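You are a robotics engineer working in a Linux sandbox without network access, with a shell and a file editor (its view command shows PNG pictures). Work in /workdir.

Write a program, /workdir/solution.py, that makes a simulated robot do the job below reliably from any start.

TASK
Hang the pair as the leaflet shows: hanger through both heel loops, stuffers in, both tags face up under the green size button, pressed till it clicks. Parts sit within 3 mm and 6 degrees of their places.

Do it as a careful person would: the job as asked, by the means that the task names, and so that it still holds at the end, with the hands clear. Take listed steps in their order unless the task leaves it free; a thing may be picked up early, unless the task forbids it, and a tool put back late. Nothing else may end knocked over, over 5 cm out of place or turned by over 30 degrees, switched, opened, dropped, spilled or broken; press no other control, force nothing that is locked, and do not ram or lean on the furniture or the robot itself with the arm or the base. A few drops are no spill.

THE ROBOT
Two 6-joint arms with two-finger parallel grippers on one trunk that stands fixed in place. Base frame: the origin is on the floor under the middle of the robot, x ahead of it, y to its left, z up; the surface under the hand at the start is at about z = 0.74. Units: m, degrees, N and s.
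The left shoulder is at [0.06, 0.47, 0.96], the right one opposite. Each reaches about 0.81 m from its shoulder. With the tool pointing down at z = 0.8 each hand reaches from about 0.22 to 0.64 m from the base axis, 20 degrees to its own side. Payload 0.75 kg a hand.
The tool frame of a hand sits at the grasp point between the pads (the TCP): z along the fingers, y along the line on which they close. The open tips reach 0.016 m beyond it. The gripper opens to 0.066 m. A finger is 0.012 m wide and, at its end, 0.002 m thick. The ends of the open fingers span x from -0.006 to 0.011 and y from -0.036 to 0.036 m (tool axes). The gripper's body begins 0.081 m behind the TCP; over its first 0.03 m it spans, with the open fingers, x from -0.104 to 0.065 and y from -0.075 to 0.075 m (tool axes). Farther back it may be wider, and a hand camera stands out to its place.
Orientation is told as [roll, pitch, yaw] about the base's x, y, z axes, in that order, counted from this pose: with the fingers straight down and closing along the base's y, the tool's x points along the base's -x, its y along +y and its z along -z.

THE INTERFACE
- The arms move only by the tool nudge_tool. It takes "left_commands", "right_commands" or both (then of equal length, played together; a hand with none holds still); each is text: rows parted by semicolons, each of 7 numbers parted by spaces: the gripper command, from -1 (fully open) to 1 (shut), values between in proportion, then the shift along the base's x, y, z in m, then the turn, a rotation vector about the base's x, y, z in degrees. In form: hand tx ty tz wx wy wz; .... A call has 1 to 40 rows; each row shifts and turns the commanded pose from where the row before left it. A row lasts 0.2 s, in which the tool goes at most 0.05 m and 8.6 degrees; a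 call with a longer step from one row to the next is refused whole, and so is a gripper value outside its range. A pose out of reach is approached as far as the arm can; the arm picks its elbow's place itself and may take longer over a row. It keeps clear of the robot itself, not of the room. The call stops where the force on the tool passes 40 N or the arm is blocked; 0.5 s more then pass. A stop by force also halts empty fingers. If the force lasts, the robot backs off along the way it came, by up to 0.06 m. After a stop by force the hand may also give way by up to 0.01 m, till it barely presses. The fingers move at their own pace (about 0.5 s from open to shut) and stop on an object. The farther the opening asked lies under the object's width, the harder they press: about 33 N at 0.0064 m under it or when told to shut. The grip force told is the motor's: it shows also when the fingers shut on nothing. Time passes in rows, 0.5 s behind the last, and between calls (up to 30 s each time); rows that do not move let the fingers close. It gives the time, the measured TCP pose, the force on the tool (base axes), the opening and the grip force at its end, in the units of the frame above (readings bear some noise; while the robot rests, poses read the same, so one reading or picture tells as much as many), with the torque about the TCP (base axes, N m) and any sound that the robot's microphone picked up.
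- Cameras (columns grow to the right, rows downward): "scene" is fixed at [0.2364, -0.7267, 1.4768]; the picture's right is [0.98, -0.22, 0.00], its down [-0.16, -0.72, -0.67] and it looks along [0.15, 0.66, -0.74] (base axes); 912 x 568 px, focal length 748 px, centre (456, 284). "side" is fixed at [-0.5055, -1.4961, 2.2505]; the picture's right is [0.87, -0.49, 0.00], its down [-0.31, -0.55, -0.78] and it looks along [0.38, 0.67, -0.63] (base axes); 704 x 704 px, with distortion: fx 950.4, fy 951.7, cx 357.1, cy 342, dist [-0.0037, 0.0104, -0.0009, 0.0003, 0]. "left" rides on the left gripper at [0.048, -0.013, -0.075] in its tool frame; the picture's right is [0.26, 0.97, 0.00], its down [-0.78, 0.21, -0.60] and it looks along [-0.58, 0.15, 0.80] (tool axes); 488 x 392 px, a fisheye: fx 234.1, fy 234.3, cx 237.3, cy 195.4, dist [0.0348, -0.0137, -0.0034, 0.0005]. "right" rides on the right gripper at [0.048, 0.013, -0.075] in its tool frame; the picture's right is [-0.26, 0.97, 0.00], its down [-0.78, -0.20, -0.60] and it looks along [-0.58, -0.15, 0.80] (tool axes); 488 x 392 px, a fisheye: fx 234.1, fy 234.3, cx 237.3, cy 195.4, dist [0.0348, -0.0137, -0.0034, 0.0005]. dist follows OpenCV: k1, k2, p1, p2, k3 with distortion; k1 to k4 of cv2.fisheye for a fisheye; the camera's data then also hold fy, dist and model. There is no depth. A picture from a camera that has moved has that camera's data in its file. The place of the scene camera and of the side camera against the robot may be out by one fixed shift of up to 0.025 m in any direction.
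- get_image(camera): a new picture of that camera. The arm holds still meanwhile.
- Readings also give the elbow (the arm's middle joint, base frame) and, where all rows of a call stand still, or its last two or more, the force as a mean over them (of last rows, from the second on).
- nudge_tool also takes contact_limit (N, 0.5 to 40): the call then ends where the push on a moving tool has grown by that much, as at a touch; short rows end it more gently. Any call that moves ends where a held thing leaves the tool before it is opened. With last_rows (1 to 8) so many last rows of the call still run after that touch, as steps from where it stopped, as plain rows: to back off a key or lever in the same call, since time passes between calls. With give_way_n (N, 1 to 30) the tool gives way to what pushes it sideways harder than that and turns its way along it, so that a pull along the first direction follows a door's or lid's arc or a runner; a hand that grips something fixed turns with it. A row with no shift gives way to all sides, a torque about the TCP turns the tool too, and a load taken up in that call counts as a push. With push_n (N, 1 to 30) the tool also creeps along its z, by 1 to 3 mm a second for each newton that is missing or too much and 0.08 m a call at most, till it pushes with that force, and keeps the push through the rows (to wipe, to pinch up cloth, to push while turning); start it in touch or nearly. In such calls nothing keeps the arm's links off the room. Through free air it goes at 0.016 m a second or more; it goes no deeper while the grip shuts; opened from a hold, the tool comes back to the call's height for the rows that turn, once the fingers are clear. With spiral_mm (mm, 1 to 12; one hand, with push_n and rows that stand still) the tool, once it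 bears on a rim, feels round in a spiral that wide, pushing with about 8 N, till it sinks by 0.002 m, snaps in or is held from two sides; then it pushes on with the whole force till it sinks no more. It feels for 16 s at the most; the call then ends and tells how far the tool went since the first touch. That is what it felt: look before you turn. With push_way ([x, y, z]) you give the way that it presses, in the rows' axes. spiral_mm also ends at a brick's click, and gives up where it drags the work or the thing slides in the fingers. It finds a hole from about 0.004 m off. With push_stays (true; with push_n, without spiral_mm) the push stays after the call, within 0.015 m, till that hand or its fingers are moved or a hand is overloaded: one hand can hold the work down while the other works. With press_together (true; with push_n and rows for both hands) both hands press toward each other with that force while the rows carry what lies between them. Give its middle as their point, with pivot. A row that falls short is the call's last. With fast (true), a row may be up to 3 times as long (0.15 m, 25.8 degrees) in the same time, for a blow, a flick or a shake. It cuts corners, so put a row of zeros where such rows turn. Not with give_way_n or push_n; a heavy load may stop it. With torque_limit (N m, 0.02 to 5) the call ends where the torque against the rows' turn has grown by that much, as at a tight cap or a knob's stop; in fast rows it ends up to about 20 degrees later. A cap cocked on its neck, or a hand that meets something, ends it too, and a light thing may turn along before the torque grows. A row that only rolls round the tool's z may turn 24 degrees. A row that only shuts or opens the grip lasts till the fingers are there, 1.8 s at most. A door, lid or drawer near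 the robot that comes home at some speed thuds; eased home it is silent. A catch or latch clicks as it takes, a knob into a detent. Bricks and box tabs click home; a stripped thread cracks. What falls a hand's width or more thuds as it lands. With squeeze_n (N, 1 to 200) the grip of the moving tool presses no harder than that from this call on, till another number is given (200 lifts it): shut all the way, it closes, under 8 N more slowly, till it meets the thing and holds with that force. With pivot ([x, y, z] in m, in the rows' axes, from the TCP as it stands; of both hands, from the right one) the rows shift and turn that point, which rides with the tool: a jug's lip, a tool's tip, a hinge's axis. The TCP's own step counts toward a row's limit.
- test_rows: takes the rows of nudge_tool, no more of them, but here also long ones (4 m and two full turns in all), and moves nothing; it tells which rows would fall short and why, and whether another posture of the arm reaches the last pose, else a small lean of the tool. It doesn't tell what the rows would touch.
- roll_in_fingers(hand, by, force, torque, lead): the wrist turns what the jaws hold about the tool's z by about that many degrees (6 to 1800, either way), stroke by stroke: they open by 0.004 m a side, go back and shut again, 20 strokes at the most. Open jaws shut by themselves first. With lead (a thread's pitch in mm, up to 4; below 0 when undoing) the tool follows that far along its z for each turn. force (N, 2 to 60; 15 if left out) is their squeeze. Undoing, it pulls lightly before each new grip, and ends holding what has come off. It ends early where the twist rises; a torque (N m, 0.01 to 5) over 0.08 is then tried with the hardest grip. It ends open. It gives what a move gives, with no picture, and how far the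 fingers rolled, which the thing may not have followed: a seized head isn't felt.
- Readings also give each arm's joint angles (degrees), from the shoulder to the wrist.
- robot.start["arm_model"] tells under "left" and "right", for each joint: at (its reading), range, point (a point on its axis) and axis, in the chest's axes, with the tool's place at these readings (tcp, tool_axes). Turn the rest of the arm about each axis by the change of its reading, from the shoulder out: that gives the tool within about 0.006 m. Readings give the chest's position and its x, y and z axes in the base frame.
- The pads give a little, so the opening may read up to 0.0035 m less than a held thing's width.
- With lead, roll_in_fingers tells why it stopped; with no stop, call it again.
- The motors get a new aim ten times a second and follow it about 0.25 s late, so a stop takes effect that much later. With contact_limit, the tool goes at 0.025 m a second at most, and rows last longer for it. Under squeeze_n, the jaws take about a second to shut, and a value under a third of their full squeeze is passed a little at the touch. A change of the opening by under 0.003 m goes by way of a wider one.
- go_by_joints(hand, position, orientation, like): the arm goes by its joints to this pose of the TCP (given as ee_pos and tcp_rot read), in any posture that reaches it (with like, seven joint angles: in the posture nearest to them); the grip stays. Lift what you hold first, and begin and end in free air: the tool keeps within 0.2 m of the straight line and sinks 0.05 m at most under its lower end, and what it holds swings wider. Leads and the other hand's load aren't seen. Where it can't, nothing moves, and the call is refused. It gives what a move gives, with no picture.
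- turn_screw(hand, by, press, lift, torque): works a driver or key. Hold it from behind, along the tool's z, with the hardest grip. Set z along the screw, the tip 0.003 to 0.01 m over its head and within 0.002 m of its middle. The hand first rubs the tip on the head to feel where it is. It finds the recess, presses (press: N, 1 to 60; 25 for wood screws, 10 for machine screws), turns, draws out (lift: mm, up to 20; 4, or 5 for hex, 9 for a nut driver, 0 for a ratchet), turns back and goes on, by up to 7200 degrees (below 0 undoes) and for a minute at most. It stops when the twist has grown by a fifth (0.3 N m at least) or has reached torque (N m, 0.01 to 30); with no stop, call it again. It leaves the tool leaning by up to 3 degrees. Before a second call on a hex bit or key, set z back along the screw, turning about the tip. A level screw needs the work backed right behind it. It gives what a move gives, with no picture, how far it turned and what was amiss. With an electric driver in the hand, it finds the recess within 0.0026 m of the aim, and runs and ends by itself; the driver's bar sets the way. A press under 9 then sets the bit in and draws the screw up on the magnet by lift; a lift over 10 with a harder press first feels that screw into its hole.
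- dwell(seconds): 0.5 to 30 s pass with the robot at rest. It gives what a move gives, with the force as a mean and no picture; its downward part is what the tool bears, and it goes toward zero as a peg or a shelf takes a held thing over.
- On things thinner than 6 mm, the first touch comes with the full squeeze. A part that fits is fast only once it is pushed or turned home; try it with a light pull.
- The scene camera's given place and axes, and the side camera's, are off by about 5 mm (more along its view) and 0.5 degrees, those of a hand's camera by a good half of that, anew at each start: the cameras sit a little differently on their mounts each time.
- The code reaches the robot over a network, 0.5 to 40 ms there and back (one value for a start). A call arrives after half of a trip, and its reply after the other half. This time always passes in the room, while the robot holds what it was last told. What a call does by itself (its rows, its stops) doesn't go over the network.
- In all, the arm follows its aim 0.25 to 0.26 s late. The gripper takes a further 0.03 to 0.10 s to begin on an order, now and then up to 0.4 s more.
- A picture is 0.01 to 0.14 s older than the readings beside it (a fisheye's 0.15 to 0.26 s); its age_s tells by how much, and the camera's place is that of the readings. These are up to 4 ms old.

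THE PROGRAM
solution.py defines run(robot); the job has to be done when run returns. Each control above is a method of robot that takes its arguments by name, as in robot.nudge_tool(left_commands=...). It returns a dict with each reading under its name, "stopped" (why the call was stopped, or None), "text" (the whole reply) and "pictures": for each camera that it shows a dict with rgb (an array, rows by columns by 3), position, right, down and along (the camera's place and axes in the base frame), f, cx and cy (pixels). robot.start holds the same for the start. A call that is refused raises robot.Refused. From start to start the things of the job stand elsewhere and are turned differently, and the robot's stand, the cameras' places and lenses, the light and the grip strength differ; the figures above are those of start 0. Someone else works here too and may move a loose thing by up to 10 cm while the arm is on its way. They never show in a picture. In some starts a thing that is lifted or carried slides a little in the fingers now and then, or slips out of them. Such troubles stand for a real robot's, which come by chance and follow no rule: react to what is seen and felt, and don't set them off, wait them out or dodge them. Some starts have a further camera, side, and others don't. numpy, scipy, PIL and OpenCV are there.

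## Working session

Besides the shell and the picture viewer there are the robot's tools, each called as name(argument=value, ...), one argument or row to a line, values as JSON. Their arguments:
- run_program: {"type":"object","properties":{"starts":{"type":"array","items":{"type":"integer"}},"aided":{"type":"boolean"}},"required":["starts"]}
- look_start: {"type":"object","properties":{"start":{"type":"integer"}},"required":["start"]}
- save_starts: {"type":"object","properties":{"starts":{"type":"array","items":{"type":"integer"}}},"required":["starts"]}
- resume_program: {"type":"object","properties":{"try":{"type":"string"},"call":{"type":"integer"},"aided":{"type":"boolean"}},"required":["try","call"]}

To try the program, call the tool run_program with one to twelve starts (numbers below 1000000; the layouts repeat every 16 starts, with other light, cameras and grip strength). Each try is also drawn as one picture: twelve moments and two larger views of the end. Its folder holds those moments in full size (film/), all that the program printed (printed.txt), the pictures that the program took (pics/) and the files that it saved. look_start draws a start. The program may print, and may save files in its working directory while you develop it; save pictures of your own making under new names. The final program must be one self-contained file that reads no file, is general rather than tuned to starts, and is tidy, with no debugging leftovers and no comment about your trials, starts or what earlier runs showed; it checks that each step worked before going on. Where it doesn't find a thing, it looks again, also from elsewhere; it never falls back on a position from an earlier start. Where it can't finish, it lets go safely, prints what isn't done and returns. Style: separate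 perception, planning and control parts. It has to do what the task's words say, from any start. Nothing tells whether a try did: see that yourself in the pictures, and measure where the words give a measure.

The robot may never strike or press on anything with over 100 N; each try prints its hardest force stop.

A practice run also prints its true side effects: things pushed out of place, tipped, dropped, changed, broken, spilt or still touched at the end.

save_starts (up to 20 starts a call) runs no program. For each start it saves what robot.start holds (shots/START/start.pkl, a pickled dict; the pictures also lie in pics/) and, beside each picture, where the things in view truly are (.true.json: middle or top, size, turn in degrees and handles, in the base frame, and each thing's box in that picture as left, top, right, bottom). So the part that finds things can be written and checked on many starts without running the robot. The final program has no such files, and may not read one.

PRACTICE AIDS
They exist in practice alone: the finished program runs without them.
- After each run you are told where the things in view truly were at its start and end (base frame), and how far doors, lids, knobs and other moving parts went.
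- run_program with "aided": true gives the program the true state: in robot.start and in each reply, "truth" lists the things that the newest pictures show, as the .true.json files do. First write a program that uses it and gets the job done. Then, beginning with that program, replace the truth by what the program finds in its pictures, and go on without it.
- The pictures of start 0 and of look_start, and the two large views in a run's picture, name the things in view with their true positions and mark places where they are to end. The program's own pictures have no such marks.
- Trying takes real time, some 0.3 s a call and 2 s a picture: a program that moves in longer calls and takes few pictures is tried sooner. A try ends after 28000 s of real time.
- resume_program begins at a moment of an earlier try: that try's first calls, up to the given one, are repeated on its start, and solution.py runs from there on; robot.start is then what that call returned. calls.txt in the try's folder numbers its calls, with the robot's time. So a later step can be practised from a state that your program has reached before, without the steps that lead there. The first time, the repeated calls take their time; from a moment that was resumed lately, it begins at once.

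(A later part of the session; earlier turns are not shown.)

```bash
cd /workdir; cat src/60_plan*
```

```text
# ======================================================================================
# Planning: room for the hand
# ======================================================================================

FINE_GRID = Grid(2 * MM)
FINGER_POINTS = FINGERS[1].surface(3.5 * MM)
HAND_POINTS = HAND.surface(13 * MM)


def finger_points(gap):
    """Points all over both fingers, in the tool frame."""
    one = FINGER_POINTS + (0, gap / 2, 0)
    return np.vstack([one, one * (1, -1, 1)])


def apply_each(poses, points):
    return points @ poses[..., :3, :3].swapaxes(-1, -2) + poses[..., None, :3, 3]


class Obstacles:
    """A height map of bodies, given as (kind, pose), and of a scene's unknown things and the
    deck; grown by a few margins."""

    MARGINS = np.array([0, 2, 4, 8, 14, 22]) * MM

    def __init__(self, bodies, scene=None):
        heights = np.zeros(FINE_GRID.shape, np.float32)
        if scene:
            others = scene.table.heights()
            others[SEARCH_GRID.centres(0)[:, 0].reshape(others.shape) < DECK_EDGE] = DECK_TOP
            heights = cv2.resize(np.float32(np.where(others > TABLE_Z, others, 0)), FINE_GRID.shape[::-1],
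                                 interpolation=cv2.INTER_NEAREST)
        for kind, pose in bodies:
            points = apply(pose, kind.skin)
            np.maximum.at(heights, FINE_GRID.index(points), np.float32(points[:, 2]))
        self.layers = []
        for margin in self.MARGINS:
            disc = cv2.getStructuringElement(cv2.MORPH_ELLIPSE, (2 * round(margin / FINE_GRID.cell) + 1,) * 2)
            self.layers.append(cv2.dilate(heights, disc) + margin)

    def room(self, points):
        """The widest margin that each set of points keeps from the obstacles; negative if none."""
        cells = FINE_GRID.index(points)
        room = np.full(points.shape[:-2], -MM)
        for margin, layer in zip(self.MARGINS, self.layers):
            room = np.where(np.all(points[..., 2] > layer[cells], axis=-1), margin, room)
        return room

    def hand_cost(self, poses, gap):
        """What the tightness of a hand at these poses costs; infinite where it would touch."""
        body, fingers = apply_each(poses, HAND_POINTS), apply_each(poses, finger_points(gap))
        tips = finger_points(gap)[:, 2] > 0
        rooms = [np.minimum(self.room(body), body[..., 2].min(axis=-1) - TABLE_Z),
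                 self.room(fingers[..., ~tips, :]), self.room(fingers[..., tips, :])]
        costs = [(np.inf, 14, 5, 1.5, 0.2, 0), (np.inf, 4, 1.5, 0.3, 0, 0), (3, 1, 0.4, 0.1, 0, 0)]
        total = np.where(fingers[..., 2].min(axis=-1) > TABLE_Z - 1.5 * MM, 0.0, np.inf)
        for room, cost in zip(rooms, costs):
            total = total + np.r_[np.inf, cost][np.searchsorted(self.MARGINS, room + 1e-9)]
        return total


def standing_bodies(scene, without=()):
    """The things that stand about; a lost one counts where it was last seen."""
    return [(thing.kind, thing.pose) for thing in scene.things if not thing.held and thing not in without]


# ======================================================================================
# Planning: paths, as joint readings for each row of a call
# ======================================================================================

def eased(twist, step):
    """Shares of a move, slow at both ends, in rows of about that length at most."""
    length = max(np.linalg.norm(twist[:3]) / step, np.linalg.norm(twist[3:]) / min(7 * DEG, 10 * step))
    even = np.linspace(0, 1, max(2, math.ceil(1.3 * length + 1)))[1:]
    return even - 0.5 * np.sin(2 * math.pi * even) / (2 * math.pi)


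def straight_path(tool, start, end, step):
    twist = twist_between(start, end)
    return tool.readings_for(np.array([twisted(start, share * twist) for share in eased(twist, step)]))


def swing_path(tool, first, last, step):
    """All joints turn evenly."""
    speed = tool.linkage.jacobian((first + last) / 2) * (last - first)
    twist = np.r_[np.linalg.norm(speed[:3], axis=1), np.abs(speed[3:]).sum(axis=1) * 0.8]
    return first + eased(twist, step)[:, None] * (last - first)


def free_path(scene, tool, end, step=0.03):
    """Up, across and down to a pose, as low as keeps the hand and its load clear; None if no
    height does."""
    obstacles, load = Obstacles(standing_bodies(scene), scene), scene.load_of(tool)
    points = np.vstack([HAND_POINTS, finger_points(tool.gap)] + ([apply(load.local, load.kind.hull)] if load else []))
    ends = tool.pose, end
    for height in min(pose[2, 3] for pose in ends) + np.arange(0, 0.36, 0.02):
        first, last = (np.clip(tool.readings_for(raised(pose, max(0, height - pose[2, 3]))),
                               JOINT_LOW - 6 * DEG, JOINT_HIGH + 3 * DEG) for pose in ends)
        across = swing_path(tool, first, last, step)
        poses = np.array([tool.pose_at(row) for row in [first, *swing_path(tool, first, last, 0.015)]])
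        cloud = apply_each(poses, points)
        if obstacles.room(cloud).min() >= Obstacles.MARGINS[-1] and cloud[..., 2].min() > TABLE_Z + 0.015:
            legs = [(ends[0], poses[0]), (poses[-1], end)]
            up, down = (straight_path(tool, a, b, 0.7 * step)[:None if np.abs(a - b).max() > MM else 0] for a, b in legs)
            return np.vstack([up, across, down])
    return None


def parking_pose(tool):
    """Folded over the deck, out of the other arm's way and of the cameras' sight."""
    return tool.pose_at(np.array([-80 * tool.linkage.side, -25, 122, 0, 83, 0]) * DEG)


def lookout_pose(tool, spot, height=0.2):
    """A pose from which the hand's camera sees a spot of the table, or None."""
    away = spot[:2] - tool.linkage.shoulder[:2]
    heading = math.atan2(away[1], away[0])
    for pitch, back in itertools.product((0, -15, -30), (0.05, 0.1, 0.15, 0.2, 0.25)):
        pose = frame((*(spot[:2] - back * unit(away)), TABLE_Z + height),
                     rot_z(heading) @ rot_y(pitch * DEG) @ TOOL_DOWN)
        if joint_room(tool.readings_for(pose)) > 5 * DEG and back >= -0.004 * pitch:
            return pose
    return None


# ======================================================================================
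# Planning: grasps
# ======================================================================================

@dataclass
class Grasp:
    """The tool's pose in a part's frame, the part's width there and how wide to open for it."""
    pose: np.ndarray
    width: float
    opening: float
    cost: float


def pinch(x, z, heading, pitch, roll, width, spare, cost=0.0):
    """A grasp with the middle of the fingertips at (x, 0, z) in the part's frame; in millimetres
    and degrees.  A negative pitch leans the hand toward its camera."""
    turn = rot_z(heading * DEG) @ rot_x(roll * DEG) @ rot_y(pitch * DEG) @ TOOL_DOWN
    pose = frame(np.array([x, 0, z]) * MM - turn @ FINGERTIP, turn)
    return Grasp(pose, width * MM, min(FULL_GAP, (width + 2 * spare) * MM),
                 cost + (pitch / 25) ** 2 + (roll / 6) ** 2)


def shows_point(grasp, point):
    """Whether a point of the part (millimetres) lies within the hand camera's picture."""
    seen = apply(inverse(grasp.pose), np.array(point) * MM) - (0.048, 0, -0.075)
    return -100 * DEG < math.atan2(seen[0], seen[2]) < 2 * DEG


def grasps_of(kind):
    pitches, headings = range(-45, 41, 5), range(0, 360, 15)

    def sine(degrees):
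        return abs(math.sin(degrees * DEG))

    if kind is HANGER:
        return [pinch(-28.1, 7 + 4 * sine(pitch), heading, pitch, 0, 6.8, 7, 0.5 * sine(heading) ** 2)
                for heading in headings for pitch in pitches]
    if kind is BUTTON:
        return [pinch(0, 6 + 3 * sine(pitch), heading, pitch, 0, 18.6, 7) for heading in headings for pitch in pitches]
    if kind is STUFFER:
        return [pinch(0, 52, heading, pitch, roll, 39.6 if heading % 180 else 30.8, 5, 0.5 * bool(heading % 180))
                for heading in (0, 90, 180, 270) for pitch in pitches for roll in (-8, 0, 8)]
    if kind in SHOES:
        grasps = [pinch(x, z, heading, pitch, roll, 58, 8, (64 - x) / 20 + (z - 48) / 5)
                  for x, z in ((48, 48), (56, 48), (64, 48), (40, 55), (52, 55))
                  for heading in (0, 180) for pitch in range(-60, 36, 5) for roll in range(-15, 16, 5)]
        for grasp in grasps:
            grasp.cost += 0 if shows_point(grasp, (0, 0, 72)) else 2.5
        return [grasp for grasp in grasps if apply(grasp.pose, [0, 0, -0.015])[0] < 0.071]
    return [pinch(-36, -3 - 20 * sine(roll), heading, pitch, roll, 40, 4, abs(roll) / 4)
            for heading in (0, 180) for pitch in pitches for roll in (-8, -4, 0, 4, 8)]


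GRASPS = {kind: grasps_of(kind) for kind in (HANGER, KRAFT_TAG, BARCODE_TAG, STUFFER, BUTTON) + SHOES}


def reach_cost(tool, poses):
    """What nearness to the joints' limits costs at these tool poses; infinite beyond them.
    A nearly straight elbow makes the hand unsteady."""
    readings = tool.readings_for(poses)
    room, bend = joint_room(readings), readings[..., 2] - JOINT_LOW[2]
    cost = 3 * np.maximum(1 - room / (14 * DEG), 0) ** 2 + 7 * np.maximum(1 - bend / (50 * DEG), 0) ** 2
    return np.where(room > 0, cost, np.inf)


def standing_cost(tool, kind, poses, obstacles, wanted=True):
    """For each (wanted) grasp of a kind, the cost of holding the part at the worst of these poses."""
    grasps = GRASPS[kind]
    hands = np.array(poses)[:, None] @ np.array([grasp.pose for grasp in grasps])
    lifted = hands.copy()
    lifted[..., 2, 3] += 0.03
    cost = np.where(wanted, np.maximum(reach_cost(tool, hands), reach_cost(tool, lifted)).max(axis=0), np.inf)
    openings = np.array([grasp.opening for grasp in grasps])
    for opening in np.unique(openings):
        chosen = np.isfinite(cost) & (openings == opening)
        if chosen.any():
            cost[chosen] += obstacles.hand_cost(hands[:, chosen], opening).max(axis=0)
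    return cost


def picking_cost(tool, kind, pose, obstacles):
    return standing_cost(tool, kind, [pose], obstacles) + [grasp.cost for grasp in GRASPS[kind]]


# ======================================================================================
# Planning: where the parts go, and how they get there
# ======================================================================================

@dataclass
class Goal:
    """A part's place on a base (None for the room), and the shifts from it, in the base's axes,
    by way of which the part comes in."""
    base: Thing
    local: np.ndarray
    approach: np.ndarray = field(default_factory=lambda: np.array([(0, 0, 20), (0, 0, 4)]) * MM)

    @property
    def pose(self):
        return self.local if self.base is None else self.base.pose @ self.local

    def off(self, shift):
        """The pose moved by a shift in the base's axes."""
        return shifted(self.pose, shift if self.base is None else self.base.pose[:3, :3] @ shift)

    def track(self):
        """The poses that the part passes at its lowest."""
        entry = self.approach[0] * (1, 1, 0)
        return [self.off(share * entry) for share in ((1, 0.5, 0) if entry.any() else (0,))]

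    def variants(self, kind):
        """The same place with the part turned in each way that makes no difference."""
        count = min(24, round(2 * math.pi / kind.period))
        return [Goal(self.base, self.local @ flat(0, 0, 0, 2 * math.pi * k / count), self.approach)
                for k in range(count)]

    def shifts_left(self, thing):
        """The shifts that a thing has yet to pass; fewer if it already is on the way in."""
        offset = apply(self.local, (inverse(self.pose) @ thing.pose)[:3, 3]) - self.local[:3, 3]
        entry = self.approach[1]
        aside = offset - entry * np.clip(offset @ entry / (entry @ entry), 0, 1)
        if self.base is None or np.linalg.norm(aside) > 8 * MM or max(self.miss(thing)[1:]) > 25 * DEG:
            return self.approach
        return self.approach[-1:] if np.linalg.norm(offset) < 8 * MM else self.approach[1:]

    def miss(self, thing):
        """How far a thing is from the place: its middle's distance, its turn and its tilt."""
        error, middle = inverse(self.pose) @ thing.pose, thing.kind.mesh.centre
        return (np.linalg.norm(apply(error, middle) - middle), abs(wrap(yaw_of(error), thing.kind.period)),
                tilt_of(error))


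@dataclass(eq=False)
class Step:
    """A step of the leaflet: a kind of part, its place on the jig, the step that it rests on."""
    kind: Kind
    on_jig: np.ndarray
    base: "Step"
    approach: list
    thing: Thing = None

    def planned_goal(self, scene):
        return Goal(scene.one(JIG), self.on_jig, np.array(self.approach) * MM)

    def goal(self, scene):
        """The place as it follows from where the base truly lies.  The hanger has play on its
        pins; the tags keep square to the jig."""
        if self.base is None:
            return self.planned_goal(scene)
        base, local = self.base.thing, inverse(self.base.on_jig) @ self.on_jig
        if base.kind is HANGER:
            local = local @ flat(0, 0, 0, -yaw_of(inverse(scene.one(JIG).pose) @ base.pose))
        return Goal(base, local, np.array(self.approach) * MM)


def leaflet_steps():
    def from_above(*heights):
        return [(0, 0, height) for height in heights]

    hanger = Step(HANGER, place(0, 0, 70), None, from_above(36, 14))
    shoes = [Step(kind, place(18, 43 * side, 0), None,
                  [(0, 36 * side, 30), (0, 29 * side, 1.5), (0, 14 * side, 1.5), (0, 0, 1.5)])
             for kind, side in zip(SHOES, (1, -1))]
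    stuffers = [Step(STUFFER, shoe.on_jig @ place(47.5, 0, 22.5), shoe, from_above(76, 56, 8)) for shoe in shoes]
    return [hanger, *shoes, *stuffers,
            Step(KRAFT_TAG, place(-28.1, 0, 74, -90), hanger, from_above(38, 17)),
            Step(BARCODE_TAG, place(-28.1, 0, 75, 90), hanger, from_above(38, 16)),
            Step(BUTTON, place(-28.1, 0, 76), hanger, from_above(36, 15))]


@dataclass
class Carry:
    """One pick and place."""
    thing: Thing
    tool: Tool
    grasp: Grasp
    goal: Goal
    cost: float
    final: bool = True


class Planner:
    """Chooses the next carry toward a step, minding the steps still to come."""

    EASY, RELAY = 7.0, 4.0

    def __init__(self, scene, steps):
        self.scene, self.steps = scene, steps

    def candidates(self, step):
        """The things that could serve for a step."""
        if step.thing:
            return [step.thing]
        return [thing for thing in self.scene.all(step.kind) if all(other.thing is not thing for other in self.steps)]

    def is_loose(self, thing):
        return not thing.held and thing.kind is not JIG and all(step.thing is not thing for step in self.steps)

    def loose_things(self):
        return [thing for thing in self.scene.things if thing.found and thing.kind in GRASPS and self.is_loose(thing)]

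    def open_steps(self):
        return [step for step in self.steps if step.thing is None]

    def zones(self, steps):
        return [(step.kind, pose) for step in steps for pose in step.planned_goal(self.scene).track()]

    def obstacles(self, without, extra=()):
        return Obstacles(standing_bodies(self.scene, without) + list(extra), self.scene)

    def obstacles_at(self, step):
        """What will stand about when the time of that step has come."""
        earlier = [other for other in self.steps[:self.steps.index(step)] if other.thing is None]
        return self.obstacles(self.loose_things() + [step.thing],
                              [(other.kind, other.planned_goal(self.scene).pose) for other in earlier])

    def direct(self, thing, start, goal, obstacles, goal_obstacles):
        """The cheapest way for one hand to take a part from a pose to a goal, or None."""
        best, kind = None, thing.kind
        for tool in self.scene.tools.values():
            picking = picking_cost(tool, kind, start, obstacles)
            for variant in goal.variants(kind):
                wanted = picking < (best.cost if best else np.inf)
                costs = picking + standing_cost(tool, kind, variant.track(), goal_obstacles, wanted)
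                index = np.argmin(costs)
                cost = costs[index] + 0.1 * abs(wrap(yaw_of(variant.pose) - yaw_of(start)))
                if cost < (best.cost if best else np.inf):
                    best = Carry(thing, tool, GRASPS[kind][index], variant, cost)
        return best

    def free_places(self, thing, obstacles):
        """Poses where a part can wait: well clear of everything, and a tag on a pedestal."""
        scene, kind = self.scene, thing.kind
        if kind in (KRAFT_TAG, BARCODE_TAG):
            middle = flat(*kind.mesh.centre[:2])
            poses = np.array([scene.one(REST).pose @ ON_REST[tag] @ middle @ place(0, 0, 0, turn) @ inverse(middle)
                              for tag in (KRAFT_TAG, BARCODE_TAG) for turn in range(0, 360, 15)])
            return poses[obstacles.room(apply_each(poses, kind.hull) + 4.3 * MM * UP) >= 4 * MM]
        taken = (obstacles.layers[0][::2, ::2] > 0) | ~scene.table.support()
        room = cv2.distanceTransform(np.uint8(~taken), cv2.DIST_L2, 5) * SEARCH_GRID.cell
        poses = np.array([flat(x, y, TABLE_Z, yaw) for x in np.arange(0.26, 0.66, 0.035)
                          for y in np.arange(-0.6, 0.6, 0.035) for yaw in np.arange(0, kind.period - 1e-9, 20 * DEG)])
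        outline = cv2.convexHull(np.float32(kind.hull[:, :2]))[:, 0]
        points = np.vstack([level(outline, 0), kind.hull[::25]])
        return poses[room[SEARCH_GRID.index(apply_each(poses, points))].min(axis=1) > 0.03]

    def relay(self, thing, step, waits):
        """The first leg of the cheapest way to a step's place by a free place, or None.  A thing
        that waits there keeps out of the way of the steps before its own."""
        kind, start, goal = thing.kind, thing.pose, step.planned_goal(self.scene)
        now, then = self.obstacles([thing]), self.obstacles_at(step)
        meanwhile = self.obstacles([thing], self.zones(self.open_steps())) if waits else now
        places = self.free_places(thing, meanwhile)
        hands = np.array([grasp.pose for grasp in GRASPS[kind]])
        own = np.array([grasp.cost for grasp in GRASPS[kind]])

        def estimate(tool, costs):
            """For each place, the cost of the best grasp that also reaches it."""
            usable = np.argsort(costs)[:np.isfinite(costs).sum()]
            usable = usable[np.unique(np.geomspace(1, len(usable) + 1e-6, 50).astype(int)) - 1] if len(usable) else usable
            return (reach_cost(tool, places[:, None] @ hands[usable]) + costs[usable]).min(axis=1, initial=np.inf)

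        tools = self.scene.tools.values()
        first = np.min([estimate(tool, picking_cost(tool, kind, start, now)) for tool in tools], 0)
        second = np.min([estimate(tool, own + standing_cost(tool, kind, variant.track(), then))
                         for tool in tools for variant in goal.variants(kind)[:2]], 0)
        detour = sum(np.linalg.norm(places[:, :2, 3] - end[:2, 3], axis=1) for end in (start, goal.pose))
        bounds, best = first + second + detour, None
        for index in np.argsort(bounds)[:20]:
            if bounds[index] >= (best.cost - 0.5 if best else np.inf):
                break
            leg = self.direct(thing, start, Goal(None, places[index]), now, now)
            onward = leg and self.direct(thing, leg.goal.pose, goal, meanwhile if waits else then, then)
            if onward and leg.cost + onward.cost + detour[index] < (best.cost if best else np.inf):
                best = Carry(thing, leg.tool, leg.grasp, leg.goal, leg.cost + onward.cost + detour[index], False)
        return best

    def placing_cost(self, thing, poses):
        """What it costs to bring a held thing to each of these poses, as it sits in the fingers."""
        hands = np.array(poses) @ inverse(thing.local)
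        return reach_cost(thing.parent, hands) + self.obstacles([]).hand_cost(hands, thing.parent.gap + 0.01)

    def resting_place(self, thing):
        """The handiest free place for putting down a held thing, or None."""
        places = self.free_places(thing, self.obstacles([]))
        costs = (reach_cost(thing.parent, places @ inverse(thing.local))
                 + 5 * np.linalg.norm(places[:, :3, 3] - thing.pose[:3, 3], axis=1))
        places, costs = (array[np.argsort(costs)[:60]] for array in (places, costs))
        costs = costs + self.placing_cost(thing, places) if len(places) else costs
        return Goal(None, places[np.argmin(costs)]) if np.isfinite(costs).any() else None

    def ease_of_picking(self, thing, obstacles):
        return min(picking_cost(tool, thing.kind, thing.pose, obstacles).min() for tool in self.scene.tools.values())

    def crowding(self, thing):
        """The loose neighbour that makes a thing hard to pick up, if there is one."""
        cost = self.ease_of_picking(thing, self.obstacles([thing]))
        for other in self.loose_things() if cost > self.EASY else ():
            if other is not thing and np.linalg.norm(other.middle - thing.middle) < 0.2:
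                if self.ease_of_picking(thing, self.obstacles([thing, other])) < cost - 6:
                    return other
        return None

    def in_the_way(self, thing, step):
        """A loose thing that lies where the step's part must go, or that it would hem in."""
        goal = step.planned_goal(self.scene)
        zone = Obstacles(self.zones([step]))
        for other in self.loose_things():
            if other is thing or np.linalg.norm(other.middle - apply(goal.pose, step.kind.mesh.centre)) > 0.25:
                continue
            if step.kind in SHOES and zone.room(apply(other.pose, other.kind.hull)) < 14 * MM:
                return other
            hemmed = self.ease_of_picking(other, self.obstacles([other, thing], [(step.kind, goal.pose)]))
            if hemmed > self.EASY and hemmed > self.ease_of_picking(other, self.obstacles([other, thing])) + 6:
                return other
        return None

    def put_aside(self, thing, depth=2):
        """The carry that takes a thing, or first what hems it in, out of the way."""
        neighbour = depth and self.crowding(thing)
        carry = neighbour and self.put_aside(neighbour, depth - 1)
        return carry or self.relay(thing, [step for step in self.open_steps() if step.kind is thing.kind][-1], True)

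    def next_carry(self, step):
        """The next carry toward a step; None if there is no way."""
        options = []
        for thing in self.candidates(step):
            obstacles = self.obstacles([thing])
            carry = self.direct(thing, thing.pose, step.goal(self.scene), obstacles, obstacles)
            options.append((carry.cost if carry else np.inf, thing, carry))
        cost, thing, carry = min(options, key=lambda option: option[0])
        blocker = None if step.thing else self.in_the_way(thing, step) or self.crowding(thing)
        aside = blocker and self.put_aside(blocker)
        if aside or cost < self.EASY or step.thing:
            return aside or carry
        relay = self.relay(thing, step, False)
        return relay if relay and relay.cost + self.RELAY < cost else carry
```

```bash
cd /workdir; cat src/70_control* src/80_job*
```

```text
# ======================================================================================
# Control: the arms
# ======================================================================================

class Setback(Exception):
    """A move did not turn out as planned; the job looks again and tries anew."""


class Slip(Setback):
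    """A held part is no longer where it should be in the fingers."""


class Arm:
    """Moves one arm.  Its joints sag and stick: each follows only while its command leads it by
    more than a dead band, whose edges are modelled and then trimmed by the readings.  At rest
    the command lies in the middle of the band, where the joint does not creep."""

    GIVE = np.array([0.35, 0.165, 0.12, 0.6, 0.6, 0.6]) * DEG
    STICKING = np.array([0.08, 0.55, 0.36, 0.08, 0.12, 0.08]) * DEG
    STICKING_BY_LOAD = np.array([0, 0.07, 0, 0, 0, 0]) * DEG
    LEARNING = np.array([0.15, 0.45, 0.3, 0.15, 0.15, 0.15])
    SCATTER = np.array([0.03, 0.1, 0.15, 0.03, 0.03, 0.03]) * DEG
    WIGGLE = np.array([0, 0.7, 0, 0, 0, 0]) * DEG
    WEIGHTS = MM / sigmas((1, 1, 1.8), 1.6)

    def __init__(self, robot, scene, hand):
        self.robot, self.scene, self.hand, self.tool = robot, scene, hand, scene.tools[hand]
        self.command, self.trim = self.readings.copy(), np.zeros((2, 6))
        self.grip, self.heard = -1.0, ""

    @property
    def readings(self):
        return self.tool.joints.readings

    def _command_for(self, readings, way):
        """At the edge of the band for joints that move this way, in its middle for those that rest."""
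        torques = self.tool.linkage.weight_torques(readings)
        sticking = self.STICKING + self.STICKING_BY_LOAD * np.abs(torques)
        low, high = self.trim + (-sticking, sticking)
        return readings - self.GIVE * torques + (high + low) / 2 + way * (high - low) / 2

    def _take_in(self, reply):
        self.heard += reply["text"]
        for hand, tool in self.scene.tools.items():
            tool.read(read_pose(reply, hand))
            tool.gap = reply[hand + "_finger_gap"]
        if reply["stopped"]:
            self.command = self.readings
            raise Setback("the %s arm was stopped: %s" % (self.hand, reply["stopped"]))

    def _call(self, control, **arguments):
        try:
            self._take_in(control(**arguments))
        except self.robot.Refused as refusal:
            raise Setback("the %s arm refused a move: %s" % (self.hand, refusal))

    def hold_still(self):
        """Commands the present pose outright, so that the command is known from here on."""
        self.command = self._command_for(self.readings, 0)
        pose = self.tool.linkage.forward(self.command)
        angles = Rotation.from_matrix(pose[:3, :3] @ TOOL_DOWN).as_euler("xyz", degrees=True)
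        self._call(self.robot.go_by_joints, hand=self.hand, position=pose[:3, 3].tolist(),
                   orientation=angles.tolist(), like=np.insert(self.command / DEG, 2, 0).tolist())

    def _send(self, commands, **options):
        """Sends joint commands as rows of tool motion."""
        rows, pose = [], self.tool.linkage.forward(self.command)
        for command in commands:
            twist = twist_between(pose, self.tool.linkage.forward(command))
            pose = twisted(pose, twist)
            parts = max(1, math.ceil(max(np.linalg.norm(twist[:3]) / 0.048, np.linalg.norm(twist[3:]) / (8.4 * DEG))))
            numbers = np.r_[self.grip, twist[:3] / parts, twist[3:] / parts / DEG]
            rows += [" ".join("%.6f" % number for number in numbers)] * parts
        self.command = commands[-1]
        for first in range(0, len(rows), 40):
            text = "; ".join(rows[first:first + 40])
            self._call(self.robot.nudge_tool, **{self.hand + "_commands": text}, **options)

    def follow(self, path, learn=True):
        """Leads the joints along a path of readings.  Learning is for moves in free air."""
        aim, way, commands = self.readings, np.zeros(6), []
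        for target in path:
            step = target - aim
            moves = np.abs(step) > np.where(step * way > 0, 0, 0.02 * DEG)
            way = np.where(moves, np.sign(step), way)
            if not commands and len(path) > 1:
                commands.append(self._command_for(aim, 0.8 * way))
            aim = np.where(moves, target, aim)
            commands.append(self._command_for(aim, way))
        # The robot passes over very small steps; a wiggle within the shoulder's band makes it take them.
        rest = self._command_for(aim, 0)
        self._send(commands + ([commands[-1]] if way[1] else [commands[-1] - self.WIGGLE]) + [rest])
        if learn:
            change = self.LEARNING * (aim - self.readings)
            self.trim += change * np.where([way < 0, way > 0], 1, np.where(self.STICKING > 0.3 * DEG, 0.3 * np.abs(way), 1))
            self.trim = np.clip(self.trim, -0.6 * DEG, 0.6 * DEG)

    def _weights(self, spot):
        """Turns a twist of the tool into the errors that count: those of a spot (in its frame)."""
        return self.WEIGHTS[:, None] * lever(self.tool.pose[:3, :3] @ spot)

    def _fine_step(self, target, spot):
        """The joint step that best reaches the target.  The shoulder and the elbow move
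        inexactly, so they stay put where the others can do without them."""
        jacobian = self._weights(spot) @ self.tool.linkage.jacobian(self.readings)
        error = jacobian @ (target - self.readings)
        doubt = (self.SCATTER * np.linalg.norm(jacobian, axis=0)) ** 2
        options = []
        for shoulder, elbow in itertools.product((0, 1), repeat=2):
            free = np.array([1, shoulder, elbow, 1, 1, 1])
            step = np.linalg.lstsq(jacobian * free, error, rcond=1e-9)[0] * free
            options.append((np.sum((error - jacobian @ step) ** 2) + doubt @ free, step))
        return min(options, key=lambda option: option[0])[1]

    def distance_to(self, pose, spot=FINGERTIP):
        """How far a spot of the tool is from where the pose has it; height and turn count less."""
        return np.linalg.norm(self._weights(spot) @ twist_between(self.tool.pose, pose))

    def reach(self, pose, tolerance, spot=FINGERTIP, step=8 * MM, tries=6, learn=True):
        """Goes straight to a pose and works off what the soft joints leave."""
        if joint_room(self.tool.readings_for(pose)) < -9 * DEG:
            raise Setback("a pose is out of the %s arm's reach" % self.hand)
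        for _ in range(tries):
            distance = self.distance_to(pose, spot)
            if distance < tolerance:
                break
            if distance > 5 * MM:
                self.follow(straight_path(self.tool, self.tool.pose, pose, step), learn)
            else:
                self.follow([self.readings + self._fine_step(self.tool.readings_for(pose), spot)], learn)

    def travel(self, pose):
        """Goes to a pose over whatever is in between."""
        path = free_path(self.scene, self.tool, pose)
        if path is None:
            raise Setback("the %s hand has no free path" % self.hand)
        self.follow(path)

    def rise(self, height):
        """Goes up, drawing in where the arm is at its limit."""
        readings = self.tool.readings_for(raised(self.tool.pose, height))
        top = self.tool.pose_at(np.clip(readings, JOINT_LOW - 8 * DEG, JOINT_HIGH + 6 * DEG))
        self.follow(straight_path(self.tool, self.tool.pose, top, 12 * MM))

    def push_down(self, force):
        """Bears down on the fingertips with about that force, without pushing sideways."""
        wrench = np.r_[-force * UP, np.cross(self.tool.pose[:3, :3] @ FINGERTIP, -force * UP)]
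        bend = self.GIVE * (self.tool.linkage.jacobian(self.readings).T @ wrench)
        goal = self._command_for(self.readings, np.clip(bend / (0.3 * DEG), -1, 1)) + bend
        self._send([(self.command + goal) / 2, goal])

    def open_to(self, gap):
        self.grip = 1 - 2 * gap / FULL_GAP
        self._send([self.command])

    def shut(self, force):
        self.grip = 1.0
        self._send([self.command] * 2, squeeze_n=force)


# ======================================================================================
# Control: the job
# ======================================================================================

SQUEEZE = {HANGER: 25, LEFT_SHOE: 25, RIGHT_SHOE: 25, STUFFER: 12, KRAFT_TAG: 4, BARCODE_TAG: 4, BUTTON: 25}
HEEL_LOOP = np.array([0, 0, 73]) * MM
EMPTY_GAP = 2.5 * MM


class Job:
    """Works through the leaflet, looking after every move."""

    MOST_TRIES = 9

    def __init__(self, robot):
        self.robot, self.scene = robot, Scene(robot.start)
        self.arms = {hand: Arm(robot, self.scene, hand) for hand in HANDS}
        self.fixed_cameras = [name for name in self.scene.cameras if name not in HANDS]
        self.steps = leaflet_steps()
        self.planner = Planner(self.scene, self.steps)
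        self.clicked = False

    # ---- looking ----

    def look(self, camera, *watched):
        picture = Picture(self.robot.get_image(camera=camera)["pictures"][camera])
        return self.scene.take_in(camera, picture, watched)

    def audit(self, camera, *watched):
        """Takes a picture.  A loose thing that seems gone from its place is checked with the fixed
        cameras, and looked for anew unless they show it there."""
        sightings = self.look(camera, *watched)
        doubted = [thing for thing, sighting in sightings.items() if self.planner.is_loose(thing)
                   and (sighting.refuted or thing in watched and not sighting.good and not sighting.hidden)]
        others = [other for other in self.fixed_cameras if other != camera]
        for other in others:
            second = self.look(other) if doubted else {}
            doubted = [thing for thing in doubted if thing not in second or not second[thing].good]
        self.discover(doubted, others + [camera])
        return sightings

    def missing(self):
        return [thing for thing in self.scene.things if not thing.found and (thing.parent is None or thing.parent.found)]

    def discover(self, things, cameras):
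        for thing in things:
            if self.scene.discover(thing, cameras) and thing.kind in SHOES:
                for camera in cameras:
                    self.weigh_side(camera, thing)

    def weigh_side(self, camera, shoe):
        if not any(step.thing for step in self.steps if step.kind in SHOES):
            self.scene.weigh_side(camera, shoe)

    def survey(self):
        cameras = self.fixed_cameras + list(HANDS)
        for camera in cameras:
            self.scene.take_in(camera, Picture(self.robot.start["pictures"][camera]))
        self.discover(self.missing(), cameras)
        for camera in cameras:
            self.scene.map_table(camera)
        for arm in self.arms.values():
            arm.hold_still()
        self.look_round()
        for camera in self.fixed_cameras:
            self.scene.map_table(camera)

    def look_round(self):
        """Clears the fixed cameras' view and looks in their pictures for what is missing."""
        for arm in self.arms.values():
            self.park(arm)
        for camera in self.fixed_cameras:
            self.look(camera)
        self.discover(self.missing(), self.fixed_cameras)

    def search(self, thing):
        """Looks for a thing from ever more places, first where it was last seen."""
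        last = thing.middle[:2]
        spots = [np.array([x, y]) for x in (0.3, 0.55) for y in (0.0, -0.3, 0.3, -0.55, 0.55)]
        self.look_round()
        for spot in [last] + sorted(spots, key=lambda spot: np.linalg.norm(spot - last)):
            arm = self.arms["left" if spot[1] > 0 else "right"]
            pose = lookout_pose(arm.tool, spot)
            if not thing.found and pose is not None and spot[0] > DECK_EDGE:
                self.give_way_to(arm)
                arm.travel(pose)
                self.look(arm.hand)
                self.discover(self.missing(), [arm.hand])
        if not thing.found:
            raise Setback("the %s is nowhere to be seen" % thing.name)

    # ---- moving ----

    def is_parked(self, arm):
        return arm.distance_to(parking_pose(arm.tool)) < 0.04

    def park(self, arm):
        if not self.is_parked(arm):
            arm.travel(parking_pose(arm.tool))

    def give_way_to(self, arm):
        for other in self.arms.values():
            if other is not arm:
                self.park(other)

    def steer(self, arm, aim, tolerance, check, spot=FINGERTIP):
        """Moves and looks in turns until the tool is at the pose that aim() gives."""
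        for patience in (1, 1.15, 1.3, 1.6, 2, 2.5):
            arm.reach(aim(), 0.8 * patience * tolerance, spot)
            check()
            if arm.distance_to(aim(), spot) < patience * tolerance:
                return
        raise Setback("the %s hand does not get to its place" % arm.hand)

    # ---- picking ----

    def pick(self, arm, thing, grasp):
        kind, planned = thing.kind, {other: other.pose for other in self.scene.things if other.found}

        def aim(height):
            return lambda: raised(thing.pose @ grasp.pose, height)

        def check():
            self.audit(arm.hand, thing)
            for other, pose in planned.items():
                distance, turn, tilt = Goal(None, pose).miss(other)
                if not other.found or distance > 0.02 or max(turn, tilt) > 15 * DEG:
                    raise Setback("the %s has moved" % other.name)

        above = apply(thing.pose, kind.hull)[:, 2].max() - apply(thing.pose @ grasp.pose, FINGERTIP)[2]
        arm.grip = 1 - 2 * grasp.opening / FULL_GAP
        arm.travel(aim(above + 0.04)())
        thing.loosen(0.2 * thing.leeway() * (thing.parent is None))
        check()
        if kind in SHOES:
            self.weigh_side(arm.hand, thing)
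            if thing.kind is not kind:
                raise Setback("this is the other shoe")
        self.steer(arm, aim(min(above, 0.022) + 8 * MM), 1.8 * MM, check)
        self.steer(arm, aim(0), 1.2 * MM, check)
        arm.shut(SQUEEZE[kind])
        if abs(arm.tool.gap - grasp.width + 1.5 * MM) > 2.6 * MM + 0.08 * grasp.width:
            arm.open_to(grasp.opening)
            raise Setback("the grip on the %s is amiss" % thing.name)
        thing.attach(arm.tool)
        thing.loosen(0.1 * thing.leeway())
        self.check_load(arm, thing)

    def check_load(self, arm, thing):
        """Measures how the part now sits in the fingers."""
        thing.loosen(0.003 * thing.leeway())
        if arm.tool.gap < EMPTY_GAP or not (self.look(arm.hand, thing)[thing].good or self.scene.refind_load(arm.tool)):
            raise Slip("the %s has slipped" % thing.name)

    # ---- placing ----

    def bring(self, arm, thing, goal, check):
        """Leads a held part in by its approach and down to its place."""
        spot = apply(thing.local, HEEL_LOOP * (thing.kind in SHOES))
        tolerance = (1.0 if goal.base and thing.kind not in SHOES + (STUFFER,) else 1.5) * MM

        def aim(shift):
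            return lambda: goal.off(shift) @ inverse(thing.local)

        shifts = goal.shifts_left(thing)
        if len(shifts) == len(goal.approach):
            arm.rise(0.025)
            check()
            arm.travel(aim(shifts[0])())
            check()
            if not np.isfinite(self.planner.placing_cost(thing, goal.track()).max()):
                raise Slip("the %s sits too crooked in the fingers" % thing.name)
            shifts = shifts[1:]
        for shift in shifts:
            self.steer(arm, aim(shift), tolerance, check, spot)
        spot = apply(thing.local, thing.kind.mesh.centre) if thing.kind in SHOES else spot
        arm.reach(aim(-0.7 * MM * UP)(), 0.9 * MM, spot, tries=3, learn=False)
        check()

    def put(self, arm, thing, goal):
        """Brings a part to its place, anew until it sits well."""
        for allowed in np.array([1.6, 1.8, 2.1, 2.5, 3.0]) * MM * (1 if goal.base else 2):
            try:
                self.bring(arm, thing, goal, lambda: self.check_load(arm, thing))
                if thing.kind is BUTTON and goal.base:
                    if self.press(arm, thing, goal):
                        return
                elif goal.miss(thing)[0] < allowed:
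                    return
            except Slip:
                raise
            except Setback:
                arm.shut(SQUEEZE[thing.kind])
                self.check_load(arm, thing)
        raise Setback("the %s does not go home" % thing.name)

    def press(self, arm, thing, goal):
        """Presses the button that sits on the stud, ever harder until it clicks."""
        offset = (inverse(goal.pose) @ thing.pose)[:3, 3]
        for force in range(5, 36, 5) if offset[2] < 9 * MM else ():
            if "click" not in arm.heard:
                arm.push_down(force)
        self.clicked = "click" in arm.heard
        arm.push_down(0)
        self.check_load(arm, thing)
        return self.clicked

    def let_go(self, arm, thing, goal, opening):
        arm.open_to(opening)
        thing.stand(goal.base, goal.local[2, 3], sigmas((0.7, 0.7, 0.4), (0.5, 0.5, 1)))
        arm.rise(apply(thing.pose, thing.kind.hull)[:, 2].max() - apply(arm.tool.pose, FINGERTIP)[2] + 0.02)
        sighting = self.look(arm.hand, thing)[thing]
        if not sighting.good and not sighting.hidden:
            self.scene.lose(thing)
            raise Setback("the %s did not stay in its place" % thing.name)

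    def carry_out(self, carry, step):
        arm, thing, goal = self.arms[carry.tool.hand], carry.thing, carry.goal
        self.give_way_to(arm)
        self.pick(arm, thing, carry.grasp)
        step.thing, arm.heard = None, ""
        if goal.base and goal.base.kind is not JIG:
            goal.base.loosen(np.diag(sigmas((0.4, 0.4, 0.1), (0.1, 0.1, 1.2)) ** 2))
        self.put(arm, thing, goal)
        step.thing = thing if carry.final else None
        self.let_go(arm, thing, goal, carry.grasp.opening)

    # ---- setbacks ----

    def unload(self, arm, thing, step):
        """Sets down what a hand still holds: where it is, if it stands on the table or in its
        place, and else on a free place."""
        arm.shut(SQUEEZE[thing.kind])
        opening = min(FULL_GAP, arm.tool.gap + 0.012)
        if arm.tool.gap < EMPTY_GAP:
            self.scene.lose(thing)
            return arm.open_to(FULL_GAP / 2)
        if thing.kind is step.kind and step.goal(self.scene).miss(thing)[0] < 5 * MM:
            step.thing = thing
            return self.let_go(arm, thing, step.goal(self.scene), opening)
        goal = Goal(None, flat(*thing.pose[:2, 3], TABLE_Z, yaw_of(thing.pose)))
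        if goal.miss(thing)[0] > 4 * MM:
            goal = self.planner.resting_place(thing) or goal
            self.bring(arm, thing, goal, lambda: self.look(arm.hand, thing))
        self.let_go(arm, thing, goal, opening)

    def recover(self, step):
        """Gets the hands empty and clear."""
        for arm in self.arms.values():
            for _ in range(4):
                try:
                    load = self.scene.load_of(arm.tool)
                    if load:
                        self.unload(arm, load, step)
                    if not self.is_parked(arm):
                        arm.rise(0.04)
                    break
                except Setback:
                    arm.hold_still()

    # ---- the steps ----

    def is_done(self, step):
        if step.thing is None or not step.thing.found or step.base and step.base.thing is None:
            return False
        distance, turn, tilt = step.goal(self.scene).miss(step.thing)
        return self.clicked if step.kind is BUTTON else distance < 2.7 * MM and max(turn, tilt) < 5 * DEG

    def advance(self, step):
        """Makes one carry toward a step."""
        self.audit("scene")
        for thing in [self.scene.one(JIG)] + self.planner.candidates(step):
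            if not thing.found:
                self.search(thing)
        carry = self.planner.next_carry(step)
        if carry is None:
            raise Setback("no hand can bring the %s" % step.kind.name)
        self.carry_out(carry, step)

    def work(self):
        """Always turns to the first step that is not done, until none is left or one will not go."""
        tries = collections.Counter()
        while True:
            step = next((step for step in self.steps if not self.is_done(step)), None)
            if step is None or tries[step] == self.MOST_TRIES:
                return
            tries[step] += 1
            try:
                self.advance(step)
            except Setback:
                self.recover(step)

    def do(self):
        self.survey()
        self.work()
        self.look_round()
        undone = [step.kind.name for step in self.steps if not self.is_done(step)]
        print("Not done: " + ", ".join(undone) if undone else "The pair is hung.")


def run(robot):
    Job(robot).do()
```

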